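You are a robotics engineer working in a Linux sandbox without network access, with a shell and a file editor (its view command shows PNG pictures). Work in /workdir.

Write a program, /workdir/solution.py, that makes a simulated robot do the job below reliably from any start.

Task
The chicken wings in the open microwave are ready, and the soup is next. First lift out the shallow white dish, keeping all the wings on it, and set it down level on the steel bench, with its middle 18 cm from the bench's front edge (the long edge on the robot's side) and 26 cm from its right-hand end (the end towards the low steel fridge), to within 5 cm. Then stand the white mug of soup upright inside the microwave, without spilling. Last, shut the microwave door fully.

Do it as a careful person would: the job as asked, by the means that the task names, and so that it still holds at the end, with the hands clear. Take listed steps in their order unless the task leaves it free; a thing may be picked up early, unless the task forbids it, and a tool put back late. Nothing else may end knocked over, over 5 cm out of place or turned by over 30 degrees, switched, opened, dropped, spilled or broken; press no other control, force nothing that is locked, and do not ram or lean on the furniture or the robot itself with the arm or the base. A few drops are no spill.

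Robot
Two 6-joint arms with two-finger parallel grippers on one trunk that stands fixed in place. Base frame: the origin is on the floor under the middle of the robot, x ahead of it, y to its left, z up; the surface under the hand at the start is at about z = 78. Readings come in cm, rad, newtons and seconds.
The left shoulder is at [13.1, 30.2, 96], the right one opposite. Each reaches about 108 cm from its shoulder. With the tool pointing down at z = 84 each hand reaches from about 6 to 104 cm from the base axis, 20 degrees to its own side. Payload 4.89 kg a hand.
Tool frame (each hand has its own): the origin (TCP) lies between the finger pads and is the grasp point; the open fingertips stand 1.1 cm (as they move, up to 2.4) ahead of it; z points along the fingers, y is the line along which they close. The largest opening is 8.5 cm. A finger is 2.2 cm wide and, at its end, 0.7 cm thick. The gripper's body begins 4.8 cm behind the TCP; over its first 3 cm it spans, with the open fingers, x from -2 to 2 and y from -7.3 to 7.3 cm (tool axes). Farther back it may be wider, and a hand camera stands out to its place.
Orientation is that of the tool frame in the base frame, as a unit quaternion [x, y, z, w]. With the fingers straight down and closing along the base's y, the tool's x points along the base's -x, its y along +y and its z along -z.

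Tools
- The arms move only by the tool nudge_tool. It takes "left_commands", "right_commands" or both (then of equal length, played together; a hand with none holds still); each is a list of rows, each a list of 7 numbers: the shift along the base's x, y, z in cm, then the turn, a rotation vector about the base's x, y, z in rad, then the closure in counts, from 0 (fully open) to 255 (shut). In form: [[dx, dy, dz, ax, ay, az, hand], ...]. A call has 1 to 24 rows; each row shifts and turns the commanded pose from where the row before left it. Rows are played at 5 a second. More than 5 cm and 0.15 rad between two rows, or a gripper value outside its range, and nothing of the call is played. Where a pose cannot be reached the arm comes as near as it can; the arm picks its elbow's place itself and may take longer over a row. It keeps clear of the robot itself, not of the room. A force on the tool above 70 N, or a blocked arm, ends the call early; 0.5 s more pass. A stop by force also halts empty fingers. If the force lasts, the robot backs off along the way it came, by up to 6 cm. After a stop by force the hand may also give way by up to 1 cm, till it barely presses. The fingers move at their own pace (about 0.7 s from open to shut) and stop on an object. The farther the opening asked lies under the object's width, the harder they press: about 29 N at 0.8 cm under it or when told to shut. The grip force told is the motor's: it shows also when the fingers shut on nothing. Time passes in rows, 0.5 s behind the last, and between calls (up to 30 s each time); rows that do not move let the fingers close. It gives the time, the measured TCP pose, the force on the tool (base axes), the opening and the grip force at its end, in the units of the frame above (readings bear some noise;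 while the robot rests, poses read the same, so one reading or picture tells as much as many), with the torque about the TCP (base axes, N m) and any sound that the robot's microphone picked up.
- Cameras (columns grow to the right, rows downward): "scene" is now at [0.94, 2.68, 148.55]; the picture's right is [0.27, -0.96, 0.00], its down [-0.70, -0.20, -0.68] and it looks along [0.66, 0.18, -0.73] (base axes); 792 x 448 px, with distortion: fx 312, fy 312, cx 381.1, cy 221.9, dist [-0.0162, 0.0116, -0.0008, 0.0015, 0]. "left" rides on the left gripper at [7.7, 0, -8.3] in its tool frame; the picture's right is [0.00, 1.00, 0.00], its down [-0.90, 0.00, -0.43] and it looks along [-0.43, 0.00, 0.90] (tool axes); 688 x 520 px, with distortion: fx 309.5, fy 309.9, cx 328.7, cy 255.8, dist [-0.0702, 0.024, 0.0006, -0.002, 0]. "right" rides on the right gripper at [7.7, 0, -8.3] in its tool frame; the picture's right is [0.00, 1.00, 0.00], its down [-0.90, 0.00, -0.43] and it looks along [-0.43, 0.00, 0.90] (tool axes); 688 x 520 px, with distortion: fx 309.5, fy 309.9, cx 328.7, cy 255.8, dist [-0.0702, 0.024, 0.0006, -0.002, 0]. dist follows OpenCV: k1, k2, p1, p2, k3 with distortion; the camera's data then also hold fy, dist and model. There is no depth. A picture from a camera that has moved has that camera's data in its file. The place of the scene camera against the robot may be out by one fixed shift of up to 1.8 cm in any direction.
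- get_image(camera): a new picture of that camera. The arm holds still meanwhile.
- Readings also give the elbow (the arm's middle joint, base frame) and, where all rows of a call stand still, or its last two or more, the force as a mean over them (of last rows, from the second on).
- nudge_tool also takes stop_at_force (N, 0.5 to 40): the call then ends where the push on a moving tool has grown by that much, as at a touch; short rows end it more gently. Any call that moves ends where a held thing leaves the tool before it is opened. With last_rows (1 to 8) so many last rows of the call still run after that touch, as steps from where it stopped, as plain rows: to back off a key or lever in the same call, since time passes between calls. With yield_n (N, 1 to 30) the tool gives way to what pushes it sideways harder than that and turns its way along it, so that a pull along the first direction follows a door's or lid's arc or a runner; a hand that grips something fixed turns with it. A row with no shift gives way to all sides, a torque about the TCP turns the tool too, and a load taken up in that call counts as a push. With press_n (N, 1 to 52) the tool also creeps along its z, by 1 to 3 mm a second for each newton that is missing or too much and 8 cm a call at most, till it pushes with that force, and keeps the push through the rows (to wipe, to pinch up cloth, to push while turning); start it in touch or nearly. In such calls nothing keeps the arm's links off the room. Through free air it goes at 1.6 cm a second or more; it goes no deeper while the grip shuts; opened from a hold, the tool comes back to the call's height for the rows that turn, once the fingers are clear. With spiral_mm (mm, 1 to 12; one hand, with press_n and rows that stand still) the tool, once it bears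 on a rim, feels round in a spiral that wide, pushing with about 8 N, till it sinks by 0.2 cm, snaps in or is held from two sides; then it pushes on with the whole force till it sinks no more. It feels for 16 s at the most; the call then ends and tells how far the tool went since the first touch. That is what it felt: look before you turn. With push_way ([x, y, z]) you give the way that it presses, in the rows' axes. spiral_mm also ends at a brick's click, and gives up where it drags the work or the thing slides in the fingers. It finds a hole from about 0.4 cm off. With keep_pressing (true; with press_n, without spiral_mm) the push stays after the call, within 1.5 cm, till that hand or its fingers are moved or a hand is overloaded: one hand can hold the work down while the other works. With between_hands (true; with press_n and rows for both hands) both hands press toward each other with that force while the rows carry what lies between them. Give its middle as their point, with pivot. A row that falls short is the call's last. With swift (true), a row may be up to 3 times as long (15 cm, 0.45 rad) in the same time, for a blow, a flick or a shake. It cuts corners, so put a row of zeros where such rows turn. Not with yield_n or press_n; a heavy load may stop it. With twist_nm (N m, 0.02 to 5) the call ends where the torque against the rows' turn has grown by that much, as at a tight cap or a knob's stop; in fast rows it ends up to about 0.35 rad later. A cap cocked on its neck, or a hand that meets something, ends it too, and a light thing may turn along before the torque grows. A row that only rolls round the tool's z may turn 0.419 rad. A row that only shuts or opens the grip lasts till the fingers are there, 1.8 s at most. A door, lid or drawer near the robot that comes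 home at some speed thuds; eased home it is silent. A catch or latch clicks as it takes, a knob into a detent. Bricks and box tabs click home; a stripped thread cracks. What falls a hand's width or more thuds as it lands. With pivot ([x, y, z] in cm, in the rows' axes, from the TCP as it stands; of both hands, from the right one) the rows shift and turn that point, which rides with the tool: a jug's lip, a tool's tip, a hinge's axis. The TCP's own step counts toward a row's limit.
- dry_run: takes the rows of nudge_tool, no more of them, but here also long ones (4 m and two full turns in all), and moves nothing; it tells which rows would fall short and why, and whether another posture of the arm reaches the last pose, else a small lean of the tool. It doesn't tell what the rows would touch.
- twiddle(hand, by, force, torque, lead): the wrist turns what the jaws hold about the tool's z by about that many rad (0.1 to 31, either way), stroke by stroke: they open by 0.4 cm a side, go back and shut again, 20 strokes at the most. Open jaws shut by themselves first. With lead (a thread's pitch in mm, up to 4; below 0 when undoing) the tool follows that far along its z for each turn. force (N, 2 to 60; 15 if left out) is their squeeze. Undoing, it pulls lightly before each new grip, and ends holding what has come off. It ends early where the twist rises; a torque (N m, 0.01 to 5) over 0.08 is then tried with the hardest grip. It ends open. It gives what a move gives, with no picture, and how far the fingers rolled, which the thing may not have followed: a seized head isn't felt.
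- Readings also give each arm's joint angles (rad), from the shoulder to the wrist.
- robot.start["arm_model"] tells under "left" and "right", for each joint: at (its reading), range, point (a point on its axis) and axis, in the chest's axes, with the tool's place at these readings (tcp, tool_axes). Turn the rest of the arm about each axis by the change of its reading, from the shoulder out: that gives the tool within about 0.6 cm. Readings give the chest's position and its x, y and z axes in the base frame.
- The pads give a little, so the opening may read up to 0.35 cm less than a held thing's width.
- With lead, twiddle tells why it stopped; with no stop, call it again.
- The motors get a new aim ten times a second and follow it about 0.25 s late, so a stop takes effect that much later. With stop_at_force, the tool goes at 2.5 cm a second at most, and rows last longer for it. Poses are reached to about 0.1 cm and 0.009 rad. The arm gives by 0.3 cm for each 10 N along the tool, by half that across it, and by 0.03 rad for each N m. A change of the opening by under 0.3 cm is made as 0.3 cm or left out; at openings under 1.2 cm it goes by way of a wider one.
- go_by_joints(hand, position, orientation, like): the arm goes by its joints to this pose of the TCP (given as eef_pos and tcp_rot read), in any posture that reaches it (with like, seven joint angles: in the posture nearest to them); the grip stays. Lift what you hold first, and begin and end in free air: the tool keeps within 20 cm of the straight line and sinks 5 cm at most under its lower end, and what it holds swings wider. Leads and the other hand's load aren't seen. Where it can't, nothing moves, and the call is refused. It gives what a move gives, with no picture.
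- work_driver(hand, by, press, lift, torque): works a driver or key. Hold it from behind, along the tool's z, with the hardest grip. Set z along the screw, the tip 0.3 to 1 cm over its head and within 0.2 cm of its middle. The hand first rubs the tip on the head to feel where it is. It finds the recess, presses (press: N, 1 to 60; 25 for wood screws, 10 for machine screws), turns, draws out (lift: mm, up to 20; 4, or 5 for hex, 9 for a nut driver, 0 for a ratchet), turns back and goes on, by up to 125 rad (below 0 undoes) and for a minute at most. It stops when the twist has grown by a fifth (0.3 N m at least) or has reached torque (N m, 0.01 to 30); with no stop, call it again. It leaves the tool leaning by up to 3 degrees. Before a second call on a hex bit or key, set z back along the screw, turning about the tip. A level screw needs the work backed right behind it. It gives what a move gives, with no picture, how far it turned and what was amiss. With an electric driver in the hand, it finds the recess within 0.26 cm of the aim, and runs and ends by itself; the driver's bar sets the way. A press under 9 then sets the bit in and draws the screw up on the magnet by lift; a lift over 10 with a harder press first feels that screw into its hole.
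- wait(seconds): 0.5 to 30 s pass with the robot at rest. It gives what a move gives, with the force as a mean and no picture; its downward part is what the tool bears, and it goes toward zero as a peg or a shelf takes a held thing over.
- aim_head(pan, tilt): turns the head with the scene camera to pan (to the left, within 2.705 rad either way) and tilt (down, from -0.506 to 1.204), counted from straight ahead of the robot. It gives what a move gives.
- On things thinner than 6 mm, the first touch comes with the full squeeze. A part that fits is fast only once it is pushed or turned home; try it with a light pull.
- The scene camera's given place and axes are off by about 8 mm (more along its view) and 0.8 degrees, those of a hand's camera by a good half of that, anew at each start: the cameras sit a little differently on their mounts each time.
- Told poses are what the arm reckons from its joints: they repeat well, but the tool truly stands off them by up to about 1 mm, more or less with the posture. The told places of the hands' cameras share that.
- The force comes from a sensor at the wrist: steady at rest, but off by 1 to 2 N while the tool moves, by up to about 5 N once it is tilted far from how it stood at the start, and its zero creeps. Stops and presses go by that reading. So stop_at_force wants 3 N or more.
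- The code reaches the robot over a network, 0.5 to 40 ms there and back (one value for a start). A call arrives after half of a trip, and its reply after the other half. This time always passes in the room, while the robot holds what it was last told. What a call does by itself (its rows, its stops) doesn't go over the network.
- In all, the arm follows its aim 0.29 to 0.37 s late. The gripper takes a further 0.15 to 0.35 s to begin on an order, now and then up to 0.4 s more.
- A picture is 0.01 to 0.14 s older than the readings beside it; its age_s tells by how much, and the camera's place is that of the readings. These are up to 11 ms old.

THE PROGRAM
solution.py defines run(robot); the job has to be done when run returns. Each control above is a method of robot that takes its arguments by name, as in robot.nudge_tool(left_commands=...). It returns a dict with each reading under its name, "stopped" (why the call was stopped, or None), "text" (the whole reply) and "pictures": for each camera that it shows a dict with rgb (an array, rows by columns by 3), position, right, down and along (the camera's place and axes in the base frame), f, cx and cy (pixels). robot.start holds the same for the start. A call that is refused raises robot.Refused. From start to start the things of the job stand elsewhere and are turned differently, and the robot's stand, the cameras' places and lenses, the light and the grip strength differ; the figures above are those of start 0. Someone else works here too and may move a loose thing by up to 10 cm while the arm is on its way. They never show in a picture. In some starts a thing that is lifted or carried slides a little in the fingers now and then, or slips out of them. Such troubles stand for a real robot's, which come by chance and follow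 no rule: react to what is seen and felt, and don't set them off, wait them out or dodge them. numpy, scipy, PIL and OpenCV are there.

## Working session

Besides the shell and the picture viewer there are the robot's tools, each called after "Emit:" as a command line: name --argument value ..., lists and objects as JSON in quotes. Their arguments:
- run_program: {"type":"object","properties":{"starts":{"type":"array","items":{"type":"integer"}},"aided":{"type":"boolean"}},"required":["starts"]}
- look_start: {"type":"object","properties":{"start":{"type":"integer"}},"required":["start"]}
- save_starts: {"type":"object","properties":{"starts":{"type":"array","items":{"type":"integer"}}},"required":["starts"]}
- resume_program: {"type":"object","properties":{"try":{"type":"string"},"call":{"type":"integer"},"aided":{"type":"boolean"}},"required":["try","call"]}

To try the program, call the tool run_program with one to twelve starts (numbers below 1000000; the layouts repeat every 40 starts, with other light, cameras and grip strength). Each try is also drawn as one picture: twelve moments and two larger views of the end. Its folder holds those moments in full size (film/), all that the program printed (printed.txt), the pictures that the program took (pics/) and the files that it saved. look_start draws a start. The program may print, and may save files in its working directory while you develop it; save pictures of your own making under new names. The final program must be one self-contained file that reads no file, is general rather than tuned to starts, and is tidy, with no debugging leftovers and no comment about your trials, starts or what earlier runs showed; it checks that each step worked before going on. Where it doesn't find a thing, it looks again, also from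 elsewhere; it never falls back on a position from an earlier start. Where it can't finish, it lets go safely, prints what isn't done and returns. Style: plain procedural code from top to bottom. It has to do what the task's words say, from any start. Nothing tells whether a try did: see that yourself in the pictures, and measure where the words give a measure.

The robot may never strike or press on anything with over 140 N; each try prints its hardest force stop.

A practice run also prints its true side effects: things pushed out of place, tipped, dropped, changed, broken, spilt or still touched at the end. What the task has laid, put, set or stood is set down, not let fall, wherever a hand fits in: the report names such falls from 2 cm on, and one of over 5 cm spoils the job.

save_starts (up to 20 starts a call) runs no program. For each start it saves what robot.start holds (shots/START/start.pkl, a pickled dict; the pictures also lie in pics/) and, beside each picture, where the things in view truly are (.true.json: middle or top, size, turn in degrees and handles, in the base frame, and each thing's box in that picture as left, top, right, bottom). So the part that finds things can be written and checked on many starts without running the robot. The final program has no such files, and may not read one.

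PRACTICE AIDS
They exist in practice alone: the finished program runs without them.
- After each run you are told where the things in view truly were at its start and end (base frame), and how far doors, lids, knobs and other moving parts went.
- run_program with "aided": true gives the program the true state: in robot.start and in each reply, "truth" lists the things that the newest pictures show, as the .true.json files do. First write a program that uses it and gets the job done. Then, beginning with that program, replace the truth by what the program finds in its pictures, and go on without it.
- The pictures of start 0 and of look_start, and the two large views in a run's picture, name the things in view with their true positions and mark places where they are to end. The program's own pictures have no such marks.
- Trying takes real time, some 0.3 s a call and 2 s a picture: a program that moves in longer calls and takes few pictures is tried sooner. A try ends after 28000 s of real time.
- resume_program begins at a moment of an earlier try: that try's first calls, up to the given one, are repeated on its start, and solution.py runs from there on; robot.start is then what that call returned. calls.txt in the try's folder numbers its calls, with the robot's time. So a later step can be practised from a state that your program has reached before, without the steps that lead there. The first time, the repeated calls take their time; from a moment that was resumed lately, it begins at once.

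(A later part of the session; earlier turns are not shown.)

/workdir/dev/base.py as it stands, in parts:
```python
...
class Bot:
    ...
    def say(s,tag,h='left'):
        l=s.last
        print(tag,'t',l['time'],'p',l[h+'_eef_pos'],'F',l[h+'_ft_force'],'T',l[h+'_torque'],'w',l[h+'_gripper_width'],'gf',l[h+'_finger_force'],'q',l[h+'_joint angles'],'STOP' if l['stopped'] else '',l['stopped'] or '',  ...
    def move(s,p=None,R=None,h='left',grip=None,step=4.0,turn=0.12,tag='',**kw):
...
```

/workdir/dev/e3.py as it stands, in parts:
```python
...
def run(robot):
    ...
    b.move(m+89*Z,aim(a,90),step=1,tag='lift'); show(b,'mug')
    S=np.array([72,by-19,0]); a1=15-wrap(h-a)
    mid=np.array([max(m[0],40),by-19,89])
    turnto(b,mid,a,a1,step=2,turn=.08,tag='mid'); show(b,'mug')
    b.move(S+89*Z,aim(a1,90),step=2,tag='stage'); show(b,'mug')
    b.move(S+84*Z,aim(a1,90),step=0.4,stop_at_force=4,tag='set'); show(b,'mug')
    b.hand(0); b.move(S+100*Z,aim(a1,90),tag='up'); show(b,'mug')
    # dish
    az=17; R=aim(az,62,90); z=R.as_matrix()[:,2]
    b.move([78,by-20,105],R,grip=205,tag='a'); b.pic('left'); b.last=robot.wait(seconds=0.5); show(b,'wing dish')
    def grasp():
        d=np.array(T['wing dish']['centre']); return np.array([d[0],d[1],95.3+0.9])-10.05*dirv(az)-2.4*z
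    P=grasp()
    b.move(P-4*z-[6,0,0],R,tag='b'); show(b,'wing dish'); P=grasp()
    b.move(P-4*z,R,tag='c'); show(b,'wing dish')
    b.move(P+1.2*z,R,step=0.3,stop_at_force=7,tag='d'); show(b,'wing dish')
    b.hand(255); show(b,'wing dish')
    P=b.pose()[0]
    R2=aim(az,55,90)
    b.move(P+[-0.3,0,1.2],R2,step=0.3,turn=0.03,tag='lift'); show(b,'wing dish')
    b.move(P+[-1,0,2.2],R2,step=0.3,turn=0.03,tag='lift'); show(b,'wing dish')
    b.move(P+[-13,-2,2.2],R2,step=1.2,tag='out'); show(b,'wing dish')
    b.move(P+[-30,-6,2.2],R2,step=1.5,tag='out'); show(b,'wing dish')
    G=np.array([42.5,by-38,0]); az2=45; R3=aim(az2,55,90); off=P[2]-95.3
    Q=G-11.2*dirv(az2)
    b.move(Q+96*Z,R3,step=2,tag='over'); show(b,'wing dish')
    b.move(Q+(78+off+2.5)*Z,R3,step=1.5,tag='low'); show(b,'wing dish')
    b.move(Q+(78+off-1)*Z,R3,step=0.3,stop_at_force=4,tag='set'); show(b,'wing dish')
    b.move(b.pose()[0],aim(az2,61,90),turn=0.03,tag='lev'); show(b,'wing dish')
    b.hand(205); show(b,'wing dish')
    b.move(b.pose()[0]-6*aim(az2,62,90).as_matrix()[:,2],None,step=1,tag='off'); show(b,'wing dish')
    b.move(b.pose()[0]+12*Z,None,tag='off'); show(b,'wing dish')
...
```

```bash
cd /workdir; cat > dev/pp.py <<'E'
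import sys,re
t=open(sys.argv[1]+'/printed.txt').read()
t=re.sub(r' q \[[^\]]*\]','',t); t=re.sub(r'\s*\n    >',' >',t); t=t.replace('; the commanded pose now lies on the row\'s line, as far along as the tool got','').replace('the force on the tool changed by as much as was asked','force').replace(' None','').replace(', ',',')
print(t)
E
python3 dev/pp.py runs/005_start1 | head -58 | cut -c1-210; grep -i -n "click\|thud\|sound\|heard" runs/005_start1/printed.txt runs/005_start1/calls.txt
```

```text
    > mug [40.4,30.7,82.7] 124.0 0 > wing dish [111.3,31.4,96.7] -90.0 0
r t 3.1 p [41.99,-45.02,124.96] F [0.4,0.2,0.5] T [-0.02,0.06,-0.02] w 8.51 gf 0.1   
over t 5.7 p [42.21,32.62,115.49] F [-0.4,-0.6,-0.3] T [0.09,-0.05,0.0] w 8.51 gf 0.1   
over t 8.3 p [41.57,29.13,105.0] F [0.1,0.6,0.0] T [-0.11,0.01,-0.01] w 8.51 gf 0.1 > mug [40.4,30.7,82.7] 124.0 0
near t 9.8 p [41.42,29.07,92.09] F [-0.7,-0.6,0.2] T [0.06,-0.09,0.0] w 8.51 gf 0.1 > mug [40.4,30.7,82.7] 124.0 0
near t 10.6 p [41.41,29.16,91.93] F [-0.1,-0.1,0.3] T [0.01,-0.01,0.02] w 8.51 gf 0.1   
down t 14.0 p [41.45,29.16,84.9] F [-0.1,0.3,0.6] T [-0.02,0.01,0.0] w 8.51 gf 0.0 > mug [40.4,30.7,82.7] 124.0 0
grip t 16.2 p [41.46,29.17,84.92] F [-0.3,0.1,0.4] T [0.01,-0.06,0.03] w 7.73 gf 34.9 > mug [40.4,30.6,82.7] 124.0 0
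lift t 17.9 p [41.47,29.08,89.03] F [-0.6,-0.6,-5.4] T [0.05,-0.07,-0.01] w 7.7 gf 35.4 > mug [40.3,30.6,86.9] 124.0 0
mid t 20.9 p [41.43,26.59,89.04] F [0.2,0.4,-4.9] T [-0.08,0.04,0.02] w 7.73 gf 35.6   
mid t 23.9 p [41.51,23.93,89.04] F [-0.3,-0.1,-4.5] T [0.01,-0.02,0.0] w 7.73 gf 36.5 > mug [43.1,24.4,86.5] 15.0 0
stage t 27.8 p [72.05,23.97,88.95] F [-0.4,-0.1,-4.4] T [-0.02,-0.03,0.02] w 7.73 gf 35.8 > mug [73.7,24.4,86.4] 15.0 0
set t 30.7 p [71.97,23.97,85.33] F [-0.7,0.0,-3.8] T [-0.04,-0.05,0.0] w 7.73 gf 35.7 STOP stopped in row 12 (left hand): force > mug [73.6,24.4,82.8] 15.0 1
grip t 32.7 p [71.97,23.97,85.33] F [-0.6,-0.5,0.0] T [0.05,-0.08,0.01] w 8.51 gf 0.2   
up t 34.2 p [72.03,23.98,100.0] F [-0.3,0.1,0.3] T [-0.01,-0.06,0.0] w 8.51 gf 0.1 > mug [73.6,24.4,82.7] 15.0 0
a t 37.6 p [78.03,23.01,105.06] F [-0.3,-1.2,0.2] T [0.13,0.0,0.03] w 1.66 gf 0.0 > wing dish [111.3,31.4,96.7] -90.0 0
b t 40.0 p [92.85,27.56,101.84] F [-0.2,-1.1,1.6] T [0.09,0.13,0.02] w 1.66 gf 0.0 > wing dish [111.3,31.4,96.7] -90.0 0
c t 41.1 p [98.79,27.58,101.87] F [-0.9,-1.6,0.0] T [0.18,-0.07,0.03] w 1.66 gf 0.0 > wing dish [111.3,31.4,96.7] -90.0 0
d t 45.1 p [100.78,28.19,98.17] F [-0.4,-1.2,1.5] T [0.1,-0.01,0.04] w 1.66 gf 0.1 STOP stopped in row 18 (left hand): force > wing dish [111.3,31.4,96.7] -90.0 0
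grip t 47.1 p [100.71,28.18,98.13] F [0.9,-1.8,1.6] T [0.38,0.21,0.02] w 0.44 gf 33.2 > wing dish [110.9,32.0,96.7] -86.0 0
lift t 49.6 p [100.38,28.12,99.27] F [-1.0,-2.0,-5.1] T [-0.06,0.64,0.08] w 0.48 gf 33.7 > wing dish [110.6,32.2,98.9] -85.0 6
lift t 51.3 p [99.8,28.21,100.35] F [-0.5,-3.0,-6.3] T [0.08,0.61,0.16] w 0.48 gf 33.9 > wing dish [110.0,32.3,100.0] -85.0 6
out t 54.1 p [87.7,26.2,100.36] F [-0.3,-0.7,-5.7] T [-0.22,0.68,0.0] w 0.48 gf 33.7 > wing dish [97.9,30.3,100.0] -85.0 6
out t 57.1 p [70.67,22.3,100.37] F [-0.6,-1.9,-5.4] T [-0.06,0.69,0.08] w 0.41 gf 32.9 > wing dish [81.2,26.2,99.8] -86.0 7
over t 62.8 p [34.52,-3.03,96.08] F [-1.1,-0.9,-6.2] T [-0.41,0.41,-0.07] w 0.41 gf 32.6 > wing dish [41.9,5.5,95.5] -58.0 7
low t 66.1 p [34.65,-2.99,83.21] F [-1.3,-1.0,-4.9] T [-0.51,0.43,-0.05] w 0.41 gf 32.5 > wing dish [42.1,5.5,82.7] -58.0 7
set t 68.7 p [34.55,-2.9,81.02] F [-1.1,-1.0,-5.4] T [-0.39,0.43,-0.03] w 0.41 gf 33.0 STOP stopped in row 10 (left hand): force > wing dish [42.0,5.6,80.5] -58.0 7
lev t 70.2 p [34.56,-2.85,81.25] F [1.0,-0.8,3.2] T [0.22,0.66,-0.04] w 0.41 gf 33.1 > wing dish [42.0,5.5,79.7] -59.0 2
grip t 72.6 p [34.53,-2.86,81.25] F [-0.8,-0.4,0.2] T [0.02,-0.04,-0.06] w 1.66 gf 0.0 > wing dish [42.0,5.5,79.4] -58.0 0
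off t 74.4 p [32.55,-4.76,86.28] F [-0.4,-1.5,0.7] T [0.15,0.02,0.02] w 1.66 gf 0.1 > wing dish [42.0,5.5,79.4] -58.0 0
off t 75.7 p [32.52,-4.81,98.3] F [0.0,-1.6,1.4] T [0.12,0.11,0.04] w 1.66 gf 0.1 > wing dish [42.0,5.5,79.4] -58.0 0
pre t 78.8 p [61.97,20.85,99.17] F [-1.0,-2.1,1.6] T [0.06,0.22,0.17] w 8.51 gf 0.0 > mug [73.6,24.4,82.7] 15.0 0
pre t 81.1 p [64.83,21.81,89.22] F [-1.5,-2.1,1.7] T [0.05,0.21,0.13] w 8.51 gf 0.1 > mug [73.6,24.4,82.7] 15.0 0
in t 84.9 p [71.55,23.9,85.49] F [-1.8,-1.5,2.1] T [0.02,0.24,0.05] w 8.51 gf 0.1 > mug [73.6,24.4,82.7] 15.0 0
grip t 87.0 p [71.56,23.87,85.53] F [-1.9,-1.9,2.2] T [0.08,0.12,0.09] w 7.77 gf 36.0 > mug [73.6,24.4,82.8] 15.0 0
lift t 88.2 p [71.55,23.86,87.52] F [-0.6,-1.8,-2.6] T [0.03,0.36,0.11] w 7.77 gf 35.6 > mug [73.6,24.4,84.7] 15.0 0
up t 91.4 p [80.05,26.0,104.28] F [-1.1,-0.9,-2.5] T [0.01,0.32,0.0] w 7.77 gf 35.5 > mug [82.1,26.5,101.5] 15.0 0
fw t 94.3 p [95.96,29.45,104.27] F [-1.9,-2.3,-3.4] T [0.07,0.17,0.12] w 7.73 gf 34.7 > mug [98.0,30.0,101.2] 17.0 0
in t 97.1 p [107.96,31.57,104.29] F [-1.5,-2.3,-3.1] T [0.07,0.24,0.16] w 7.73 gf 34.6 > mug [110.0,32.1,101.2] 17.0 0
set t 98.9 p [108.02,31.49,103.16] F [-2.0,-2.6,0.0] T [0.02,0.25,0.14] w 7.73 gf 34.3 STOP stopped in row 6 (left hand): force > mug [110.1,32.0,100.1] 17.0 0
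grip t 100.9 p [108.02,31.49,103.16] F [-0.9,-1.6,2.7] T [-0.03,0.35,0.07] w 8.51 gf 0.1 > mug [110.1,32.0,100.1] 17.0 0
back t 103.4 p [99.32,28.93,103.15] F [-1.1,-2.7,1.5] T [0.14,0.21,0.21] w 8.51 gf 0.0 > mug [110.1,32.0,100.1] 17.0 0
back t 105.4 p [75.04,22.98,108.01] F [-0.8,-2.0,2.3] T [0.03,0.34,0.12] w 8.51 gf 0.0 > mug [110.1,32.0,100.1] 17.0 0
d0 t 108.2 p [50.0,28.01,135.0] F [0.4,-1.5,0.3] T [0.17,0.1,0.05] w 0.0 gf 26.1   
d1 t 110.6 p [60.45,59.69,136.81] F [0.0,-1.6,1.6] T [0.28,0.13,0.08] w 0.0 gf 25.9   
d2 t 112.1 p [60.46,59.74,122.61] F [-0.3,0.0,0.4] T [0.05,0.03,-0.01] w 0.0 gf 26.3   
th85 t 114.7 p [60.87,54.14,122.6] F [-0.3,-0.5,1.4] T [0.18,0.08,0.01] w 0.0 gf 26.1 > microwave door [75.4,51.8,108.2] 83.7
th75 t 116.5 p [61.58,47.85,122.76] F [-0.9,-0.6,1.3] T [0.15,0.02,0.06] w 0.0 gf 26.3 > microwave door [76.2,48.0,108.2] 73.3
th65 t 118.4 p [63.23,41.97,122.7] F [-0.4,0.1,1.6] T [0.09,0.15,-0.03] w 0.0 gf 25.8 > microwave door [77.5,44.6,108.2] 63.7
th55 t 120.2 p [66.0,36.24,122.74] F [-0.9,-0.4,0.8] T [0.07,0.02,0.01] w 0.0 gf 26.1 > microwave door [79.6,41.2,108.2] 53.3
th45 t 122.0 p [69.5,31.37,122.65] F [-0.9,-0.3,1.2] T [0.07,0.06,0.03] w 0.0 gf 26.5 > microwave door [81.9,38.5,108.2] 43.7
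th35 t 123.9 p [73.93,27.01,122.72] F [-0.3,-0.9,1.7] T [0.13,0.19,0.03] w 0.0 gf 26.0 > microwave door [84.9,36.1,108.2] 33.8
th25 t 125.7 p [79.06,23.56,122.69] F [-0.9,-2.0,1.2] T [0.23,0.1,0.15] w 0.0 gf 26.0 > microwave door [88.2,34.3,108.2] 23.8
th15 t 127.5 p [84.58,20.97,122.65] F [-0.4,-1.0,1.6] T [0.11,0.17,0.04] w 0.0 gf 26.3 > microwave door [91.7,33.0,108.2] 13.8
th8 t 129.0 p [88.75,19.8,122.75] F [-1.2,-1.5,1.5] T [0.14,0.08,0.09] w 0.0 gf 25.5 > microwave door [94.3,32.5,108.2] 6.9
th4 t 130.2 p [91.17,19.37,122.63] F [-0.3,-2.1,2.2] T [0.19,0.25,0.14] w 0.0 gf 26.3 > microwave door [96.9,32.3,108.2] 0.0
th2 t 132.2 p [92.34,19.26,122.71] F [-0.5,-1.6,1.5] T [0.12,0.18,0.1] w 0.0 gf 25.9 > microwave door [96.9,32.3,108.2] 0.0
 136.3]
```

View /workdir/runs/005_start1/film.png

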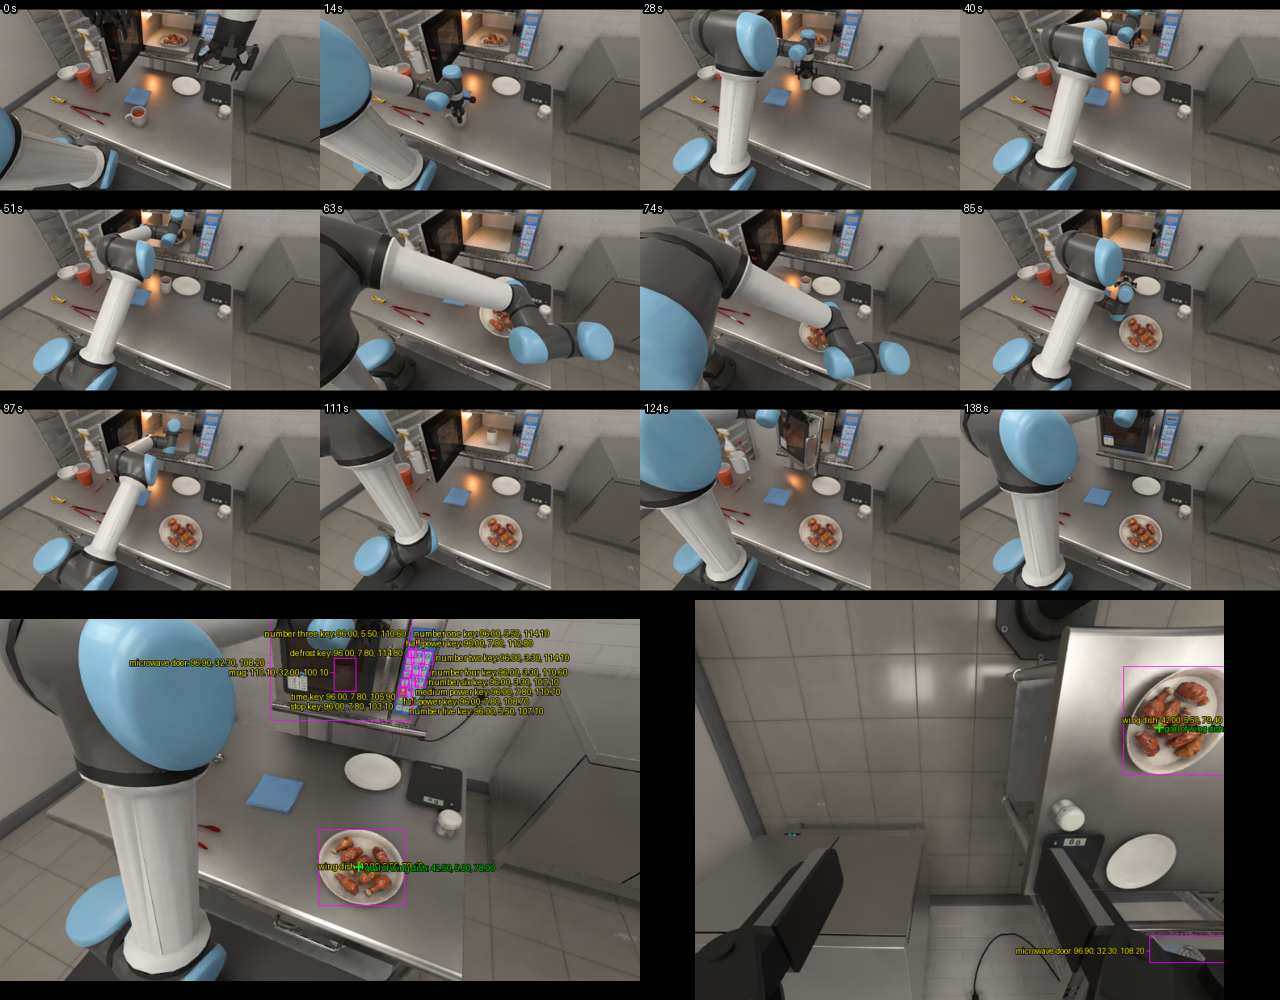

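```bash
cd /workdir; sed -i 's/az=17; R=aim(az,62,90)/az=14; R=aim(az,62,90)/; s/R2=aim(az,55,90)/R2=aim(az,59,90)/; s/R3=aim(az2,55,90)/R3=aim(az2,59,90)/; s/; print(b.last\[.text.\]\[-200:\])//' dev/e3.py
python3 - <<'E'
s=open('/workdir/dev/base.py').read()
s=s.replace("l.get('sound',''))","[(k,l[k]) for k in l if 'sound' in k or 'hear' in k or 'micro' in k],[x for x in l['text'].split('\\n') if any(w in x for w in ('click','thud','sound','short'))])")
open('/workdir/dev/base.py','w').write(s)
s=open('/workdir/dev/e3.py').read()
s+="\n    print('.'*3000)\n"
open('/workdir/dev/e3.py','w').write(s)
E
cat dev/base.py dev/e3.py > solution.py
```

```text
(no output)
```

Emit:
run_program --starts '[2,3,4,5,6,7]' --aided true

```text
start 2: the program ran to its end; ended at 140 s after 70 calls; force stops 0; side effects: none; picture: runs/006_start2/film.png
truly, at the start (base frame, cm): wing dish middle [111.2, 31.4, 96.7], turned -90.0 degrees; prep bench top [59.5, 43.0, 78.0], turned -90.0 degrees; mug middle [45.4, 24.9, 82.7], turned -152.0 degrees; microwave top [118.9, 33.8, 95.3], turned -90.0 degrees; microwave door middle [75.4, 52.3, 108.2], turned to 85.0 degrees (shut 0.0, open 105.0)
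truly, at the end (base frame, cm): wing dish middle [42.2, 5.2, 79.4], turned -57.0 degrees; prep bench top [59.5, 43.0, 78.0], turned -90.0 degrees; mug middle [110.0, 32.2, 100.1], turned 15.0 degrees; microwave door middle [96.9, 32.4, 108.2], turned to 0.0 degrees (shut 0.0, open 105.0); defrost key middle [96.0, 7.8, 114.8], slid to -0.0 (shut 0.0, open 0.2); half power key middle [96.0, 7.8, 112.8], slid to -0.0 (shut 0.0, open 0.2); number one key middle [96.0, 5.5, 114.1], slid to -0.0 (shut 0.0, open 0.2); medium power key middle [96.0, 7.8, 110.7], slid to -0.0 (shut 0.0, open 0.2); full power key middle [96.0, 7.8, 108.7], slid to -0.0 (shut 0.0, open 0.2); number two key middle [96.0, 3.3, 114.1], slid to -0.0 (shut 0.0, open 0.2); number three key middle [96.0, 5.5, 110.6], slid to -0.0 (shut 0.0, open 0.2); number four key middle [96.0, 3.3, 110.6], slid to -0.0 (shut 0.0, open 0.2); time key middle [96.0, 7.8, 105.9], slid to -0.0 (shut 0.0, open 0.2); number five key middle [96.0, 5.5, 107.1], slid to -0.0 (shut 0.0, open 0.2); number six key middle [96.0, 3.3, 107.1], slid to -0.0 (shut 0.0, open 0.2); stop key middle [96.0, 7.8, 103.1], slid to -0.0 (shut 0.0, open 0.2)
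truly, parts that move: microwave door turns from 0 (shut) to 105 (open) degrees: 85 at the start, -0 to 85 on the way, 0 at the end; utensil drawer slides from 0 (shut) to 360 (open) mm: 0 at the start, 0 to 0 on the way, 0 at the end; dial turns from 0 (shut) to 355 (open) degrees: 0 at the start, 0 to 0 on the way, 0 at the end; air filter flap turns from 0 (shut) to 60 (open) degrees: 0 at the start, 0 to 0 on the way, 0 at the end; double portion key slides from 0 (shut) to 2 (open) mm: -0 at the start, -0 to -0 on the way, -0 at the end; start key slides from 0 (shut) to 2 (open) mm: -0 at the start, -0 to -0 on the way, -0 at the end; ten more seconds key slides from 0 (shut) to 2 (open) mm: -0 at the start, -0 to -0 on the way, -0 at the end; stop key slides from 0 (shut) to 2 (open) mm: -0 at the start, -0 to -0 on the way, -0 at the end
.....................................................................................................................................................................................................................................................................................................................................................................................................................................................................................................................................................................................................................................................................................................................................................................................................................................................................................................................................................................................................................................................................................................................................................................................................................................................................................................................................................................................................................................................................................................................................................................................................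..............................................................................................................................................................................................................................................................................................................................................................................................................................................................................................................................................................................................................................................................................................................................................................................................................................................................................................................................................................................................

start 3: the program ran to its end; ended at 138 s after 69 calls; force stops 0; side effects: none; picture: runs/006_start3/film.png
truly, at the start (base frame, cm): wing dish middle [111.3, 51.4, 96.7], turned -90.0 degrees; prep bench top [59.5, 63.0, 78.0], turned -90.0 degrees; mug middle [27.3, 71.4, 82.7], turned 91.0 degrees; microwave door middle [75.4, 72.3, 108.2], turned to 85.0 degrees (shut 0.0, open 105.0)
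truly, at the end (base frame, cm): wing dish middle [42.0, 25.1, 79.4], turned -57.0 degrees; prep bench top [59.5, 63.0, 78.0], turned -90.0 degrees; mug middle [110.1, 52.1, 100.1], turned 15.0 degrees; microwave door middle [96.9, 52.3, 108.2], turned to 0.0 degrees (shut 0.0, open 105.0); defrost key middle [96.0, 27.8, 114.8], slid to -0.0 (shut 0.0, open 0.2); half power key middle [96.0, 27.8, 112.8], slid to -0.0 (shut 0.0, open 0.2); number one key middle [96.0, 25.5, 114.1], slid to -0.0 (shut 0.0, open 0.2); medium power key middle [96.0, 27.8, 110.7], slid to -0.0 (shut 0.0, open 0.2); full power key middle [96.0, 27.8, 108.7], slid to -0.0 (shut 0.0, open 0.2); number two key middle [96.0, 23.3, 114.1], slid to -0.0 (shut 0.0, open 0.2); number three key middle [96.0, 25.5, 110.6], slid to -0.0 (shut 0.0, open 0.2); number four key middle [96.0, 23.3, 110.6], slid to -0.0 (shut 0.0, open 0.2); time key middle [96.0, 27.8, 105.9], slid to -0.0 (shut 0.0, open 0.2); number five key middle [96.0, 25.5, 107.1], slid to -0.0 (shut 0.0, open 0.2); number six key middle [96.0, 23.3, 107.1], slid to -0.0 (shut 0.0, open 0.2); stop key middle [96.0, 27.8, 103.1], slid to -0.0 (shut 0.0, open 0.2)
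truly, parts that move: microwave door turns from 0 (shut) to 105 (open) degrees: 85 at the start, 0 to 85 on the way, 0 at the end; thermometer on key slides from 0 (shut) to 1 (open) mm: -0 at the start, -0 to -0 on the way, -0 at the end; utensil drawer slides from 0 (shut) to 360 (open) mm: 0 at the start, 0 to 0 on the way, 0 at the end; air filter flap turns from 0 (shut) to 60 (open) degrees: 0 at the start, 0 to 0 on the way, 0 at the end; double portion key slides from 0 (shut) to 2 (open) mm: -0 at the start, -0 to -0 on the way, -0 at the end; start key slides from 0 (shut) to 2 (open) mm: -0 at the start, -0 to -0 on the way, -0 at the end; ten more seconds key slides from 0 (shut) to 2 (open) mm: -0 at the start, -0 to -0 on the way, -0 at the end; stop key slides from 0 (shut) to 2 (open) mm: -0 at the start, -0 to -0 on the way, -0 at the end
..........................................................................................................................................................................................................................................................................................................................................................................................................................................................................................................................................................................................................................................................................................................................................................................................................................................................................................................................................................................................................................................................................................................................................................................................................................................................................................................................................................................................................................................................................................................................................................................................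.........................................................................................................................................................................................................................................................................................................................................................................................................................................................................................................................................................................................................................................................................................................................................................................................................................................................................................................................................................................................................

start 4: the program ran to its end; ended at 137 s after 69 calls; force stops 0; side effects: none; picture: runs/006_start4/film.png
truly, at the start (base frame, cm): wing dish middle [111.3, 41.4, 96.7], turned -90.0 degrees; prep bench top [59.5, 53.0, 78.0], turned -90.0 degrees; mug middle [46.3, 48.1, 82.7], turned 82.0 degrees; microwave door middle [75.4, 62.3, 108.2], turned to 85.0 degrees (shut 0.0, open 105.0); tongs middle [36.5, 70.5, 79.5], turned -90.0 degrees
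truly, at the end (base frame, cm): wing dish middle [42.0, 15.2, 79.4], turned -56.0 degrees; prep bench top [59.5, 53.0, 78.0], turned -90.0 degrees; mug middle [109.9, 42.0, 100.1], turned 15.0 degrees; microwave door middle [96.9, 42.3, 108.2], turned to 0.0 degrees (shut 0.0, open 105.0); defrost key middle [96.0, 17.8, 114.8], slid to -0.0 (shut 0.0, open 0.2); half power key middle [96.0, 17.8, 112.8], slid to -0.0 (shut 0.0, open 0.2); number one key middle [96.0, 15.5, 114.1], slid to -0.0 (shut 0.0, open 0.2); medium power key middle [96.0, 17.8, 110.7], slid to -0.0 (shut 0.0, open 0.2); number two key middle [96.0, 13.3, 114.1], slid to -0.0 (shut 0.0, open 0.2); full power key middle [96.0, 17.8, 108.7], slid to -0.0 (shut 0.0, open 0.2); number three key middle [96.0, 15.5, 110.6], slid to -0.0 (shut 0.0, open 0.2); number four key middle [96.0, 13.3, 110.6], slid to -0.0 (shut 0.0, open 0.2); time key middle [96.0, 17.8, 105.9], slid to -0.0 (shut 0.0, open 0.2); number five key middle [96.0, 15.5, 107.1], slid to -0.0 (shut 0.0, open 0.2); number six key middle [96.0, 13.3, 107.1], slid to -0.0 (shut 0.0, open 0.2); stop key middle [96.0, 17.8, 103.1], slid to -0.0 (shut 0.0, open 0.2)
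truly, parts that move: microwave door turns from 0 (shut) to 105 (open) degrees: 85 at the start, 0 to 85 on the way, 0 at the end; utensil drawer slides from 0 (shut) to 360 (open) mm: 0 at the start, 0 to 0 on the way, 0 at the end; dial turns from 0 (shut) to 355 (open) degrees: 0 at the start, 0 to 0 on the way, 0 at the end; air filter flap turns from 0 (shut) to 60 (open) degrees: 0 at the start, 0 to 0 on the way, 0 at the end; start key slides from 0 (shut) to 2 (open) mm: -0 at the start, -0 to -0 on the way, -0 at the end; filter lock knob turns from 0 (shut) to 90 (open) degrees: -0 at the start, -0 to -0 on the way, -0 at the end; medium power key slides from 0 (shut) to 2 (open) mm: -0 at the start, -0 to -0 on the way, -0 at the end; half power key slides from 0 (shut) to 2 (open) mm: -0 at the start, -0 to -0 on the way, -0 at the end
.................................................................................................................................................................................................................................................................................................................................................................................................................................................................................................................................................................................................................................................................................................................................................................................................................................................................................................................................................................................................................................................................................................................................................................................................................................................................................................................................................................................................................................................................................................................................................................................................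..................................................................................................................................................................................................................................................................................................................................................................................................................................................................................................................................................................................................................................................................................................................................................................................................................................................................................................................................................................................................

start 5: the program ran to its end; ended at 138 s after 69 calls; force stops 0; side effects: none; picture: runs/006_start5/film.png
truly, at the start (base frame, cm): wing dish middle [111.3, 31.4, 96.7], turned -90.0 degrees; prep bench top [59.5, 43.0, 78.0], turned -90.0 degrees; mug middle [30.8, 24.5, 82.7], turned 27.0 degrees; microwave door middle [75.4, 52.3, 108.2], turned to 85.0 degrees (shut 0.0, open 105.0)
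truly, at the end (base frame, cm): wing dish middle [41.9, 5.2, 79.4], turned -56.0 degrees; prep bench top [59.5, 43.0, 78.0], turned -90.0 degrees; mug middle [109.9, 32.1, 100.1], turned 16.0 degrees; microwave door middle [96.9, 32.3, 108.2], turned to 0.0 degrees (shut 0.0, open 105.0); defrost key middle [96.0, 7.8, 114.8], slid to -0.0 (shut 0.0, open 0.2); half power key middle [96.0, 7.8, 112.8], slid to -0.0 (shut 0.0, open 0.2); number one key middle [96.0, 5.5, 114.1], slid to -0.0 (shut 0.0, open 0.2); medium power key middle [96.0, 7.8, 110.7], slid to -0.0 (shut 0.0, open 0.2); number two key middle [96.0, 3.3, 114.1], slid to -0.0 (shut 0.0, open 0.2); full power key middle [96.0, 7.8, 108.7], slid to -0.0 (shut 0.0, open 0.2); number three key middle [96.0, 5.5, 110.6], slid to -0.0 (shut 0.0, open 0.2); number four key middle [96.0, 3.3, 110.6], slid to -0.0 (shut 0.0, open 0.2); time key middle [96.0, 7.8, 105.9], slid to -0.0 (shut 0.0, open 0.2); number five key middle [96.0, 5.5, 107.1], slid to -0.0 (shut 0.0, open 0.2); number six key middle [96.0, 3.3, 107.1], slid to -0.0 (shut 0.0, open 0.2); stop key middle [96.0, 7.8, 103.1], slid to -0.0 (shut 0.0, open 0.2)
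truly, parts that move: microwave door turns from 0 (shut) to 105 (open) degrees: 85 at the start, 0 to 85 on the way, 0 at the end; utensil drawer slides from 0 (shut) to 360 (open) mm: 0 at the start, 0 to 0 on the way, 0 at the end; air filter flap turns from 0 (shut) to 60 (open) degrees: 0 at the start, 0 to 0 on the way, 0 at the end; double portion key slides from 0 (shut) to 2 (open) mm: -0 at the start, -0 to -0 on the way, -0 at the end; start key slides from 0 (shut) to 2 (open) mm: -0 at the start, -0 to -0 on the way, -0 at the end; ten more seconds key slides from 0 (shut) to 2 (open) mm: -0 at the start, -0 to -0 on the way, -0 at the end; stop key slides from 0 (shut) to 2 (open) mm: -0 at the start, -0 to -0 on the way, -0 at the end; number nine key slides from 0 (shut) to 2 (open) mm: -0 at the start, -0 to -0 on the way, -0 at the end
.............................................................................................................................................................................................................................................................................................................................................................................................................................................................................................................................................................................................................................................................................................................................................................................................................................................................................................................................................................................................................................................................................................................................................................................................................................................................................................................................................................................................................................................................................................................................................................................................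......................................................................................................................................................................................................................................................................................................................................................................................................................................................................................................................................................................................................................................................................................................................................................................................................................................................................................................................................................................................................

start 6: the program ran to its end; ended at 142 s after 71 calls; force stops 0; side effects: none; picture: runs/006_start6/film.png
truly, at the start (base frame, cm): wing dish middle [111.3, 31.4, 96.7], turned -90.0 degrees; prep bench top [59.5, 43.0, 78.0], turned -90.0 degrees; mug middle [30.4, 34.0, 82.7], turned -125.0 degrees; microwave door middle [75.4, 52.3, 108.2], turned to 85.0 degrees (shut 0.0, open 105.0); microfibre cloth middle [59.5, 39.5, 78.3], its own corners [[51.4, 46.6, 78.1], [51.4, 46.0, 78.3], [51.8, 46.1, 78.4], [52.1, 46.4, 78.6]], 27% lying open
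truly, at the end (base frame, cm): wing dish middle [42.1, 5.1, 79.4], turned -56.0 degrees; prep bench top [59.5, 43.0, 78.0], turned -90.0 degrees; mug middle [110.0, 32.1, 100.1], turned 16.0 degrees; microwave door middle [96.9, 32.3, 108.2], turned to 0.0 degrees (shut 0.0, open 105.0); defrost key middle [96.0, 7.8, 114.8], slid to -0.0 (shut 0.0, open 0.2); half power key middle [96.0, 7.8, 112.8], slid to -0.0 (shut 0.0, open 0.2); number one key middle [96.0, 5.5, 114.1], slid to -0.0 (shut 0.0, open 0.2); medium power key middle [96.0, 7.8, 110.7], slid to -0.0 (shut 0.0, open 0.2); full power key middle [96.0, 7.8, 108.7], slid to -0.0 (shut 0.0, open 0.2); number two key middle [96.0, 3.3, 114.1], slid to -0.0 (shut 0.0, open 0.2); number three key middle [96.0, 5.5, 110.6], slid to -0.0 (shut 0.0, open 0.2); number four key middle [96.0, 3.3, 110.6], slid to -0.0 (shut 0.0, open 0.2); time key middle [96.0, 7.8, 105.9], slid to -0.0 (shut 0.0, open 0.2); number five key middle [96.0, 5.5, 107.1], slid to -0.0 (shut 0.0, open 0.2); number six key middle [96.0, 3.3, 107.1], slid to -0.0 (shut 0.0, open 0.2); stop key middle [96.0, 7.8, 103.1], slid to -0.0 (shut 0.0, open 0.2)
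truly, parts that move: microwave door turns from 0 (shut) to 105 (open) degrees: 85 at the start, -0 to 85 on the way, 0 at the end; utensil drawer slides from 0 (shut) to 360 (open) mm: 0 at the start, 0 to 0 on the way, 0 at the end; air filter flap turns from 0 (shut) to 60 (open) degrees: 0 at the start, 0 to 0 on the way, 0 at the end; double portion key slides from 0 (shut) to 2 (open) mm: -0 at the start, -0 to -0 on the way, -0 at the end; stop key slides from 0 (shut) to 2 (open) mm: -0 at the start, -0 to -0 on the way, -0 at the end; time key slides from 0 (shut) to 2 (open) mm: -0 at the start, -0 to -0 on the way, -0 at the end; filter lock knob turns from 0 (shut) to 90 (open) degrees: -0 at the start, -0 to -0 on the way, -0 at the end; full power key slides from 0 (shut) to 2 (open) mm: -0 at the start, -0 to -0 on the way, -0 at the end
.............................................................................................................................................................................................................................................................................................................................................................................................................................................................................................................................................................................................................................................................................................................................................................................................................................................................................................................................................................................................................................................................................................................................................................................................................................................................................................................................................................................................................................................................................................................................................................................................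......................................................................................................................................................................................................................................................................................................................................................................................................................................................................................................................................................................................................................................................................................................................................................................................................................................................................................................................................................................................................

start 7: the program ran to its end; ended at 134 s after 68 calls; force stops 2, the hardest at 88 N; side effects: wing dish tipped; wing tipped; wing tipped; wing tipped; wing tipped; mug tipped; picture: runs/006_start7/film.png
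truly, at the start (base frame, cm): wing dish middle [111.3, 31.4, 96.7], turned -90.0 degrees; prep bench top [59.5, 43.0, 78.0], turned -90.0 degrees; mug middle [48.9, 24.9, 82.7], turned -157.0 degrees; microwave top [118.9, 33.8, 95.3], turned -90.0 degrees; microwave door middle [75.4, 52.3, 108.2], turned to 85.0 degrees (shut 0.0, open 105.0)
truly, at the end (base frame, cm): wing dish middle [93.8, 26.1, 88.5], turned -90.0 degrees; prep bench top [59.5, 43.0, 78.0], turned -90.0 degrees; mug middle [108.2, 30.7, 99.8], turned 20.0 degrees; microwave door middle [92.1, 32.9, 108.2], turned to 12.9 degrees (shut 0.0, open 105.0); defrost key middle [96.0, 7.8, 114.8], slid to -0.0 (shut 0.0, open 0.2); half power key middle [96.0, 7.8, 112.8], slid to -0.0 (shut 0.0, open 0.2); number one key middle [96.0, 5.5, 114.1], slid to -0.0 (shut 0.0, open 0.2); medium power key middle [96.0, 7.8, 110.7], slid to -0.0 (shut 0.0, open 0.2); full power key middle [96.0, 7.8, 108.7], slid to -0.0 (shut 0.0, open 0.2); number two key middle [96.0, 3.3, 114.1], slid to -0.0 (shut 0.0, open 0.2); number three key middle [96.0, 5.5, 110.6], slid to -0.0 (shut 0.0, open 0.2); number four key middle [96.0, 3.3, 110.6], slid to -0.0 (shut 0.0, open 0.2); time key middle [96.0, 7.8, 105.9], slid to -0.0 (shut 0.0, open 0.2); number five key middle [96.0, 5.5, 107.1], slid to -0.0 (shut 0.0, open 0.2); number six key middle [96.0, 3.3, 107.1], slid to -0.0 (shut 0.0, open 0.2); stop key middle [96.0, 7.8, 103.1], slid to -0.0 (shut 0.0, open 0.2)
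truly, parts that move: microwave door turns from 0 (shut) to 105 (open) degrees: 85 at the start, 11.7 to 85 on the way, 12.9 at the end; utensil drawer slides from 0 (shut) to 360 (open) mm: 0 at the start, 0 to 0 on the way, 0 at the end; dial turns from 0 (shut) to 355 (open) degrees: 0 at the start, 0 to 0 on the way, 0 at the end; air filter flap turns from 0 (shut) to 60 (open) degrees: 0 at the start, 0 to 0 on the way, 0 at the end; double portion key slides from 0 (shut) to 2 (open) mm: -0 at the start, -0 to -0 on the way, -0 at the end; start key slides from 0 (shut) to 2 (open) mm: -0 at the start, -0 to -0 on the way, -0 at the end; ten more seconds key slides from 0 (shut) to 2 (open) mm: -0 at the start, -0 to -0 on the way, -0 at the end; stop key slides from 0 (shut) to 2 (open) mm: -0 at the start, -0 to -0 on the way, -0 at the end
................................................................................................................................................................................................................................................................................................................................................................................................................................................................................................................................................................................................................................................................................................................................................................................................................................................................................................................................................................................................................................................................................................................................................................................................................................................................................................................................................................................................................................................................................................................................................................................................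...................................................................................................................................................................................................................................................................................................................................................................................................................................................................................................................................................................................................................................................................................................................................................................................................................................................................................................................................................................................................
```

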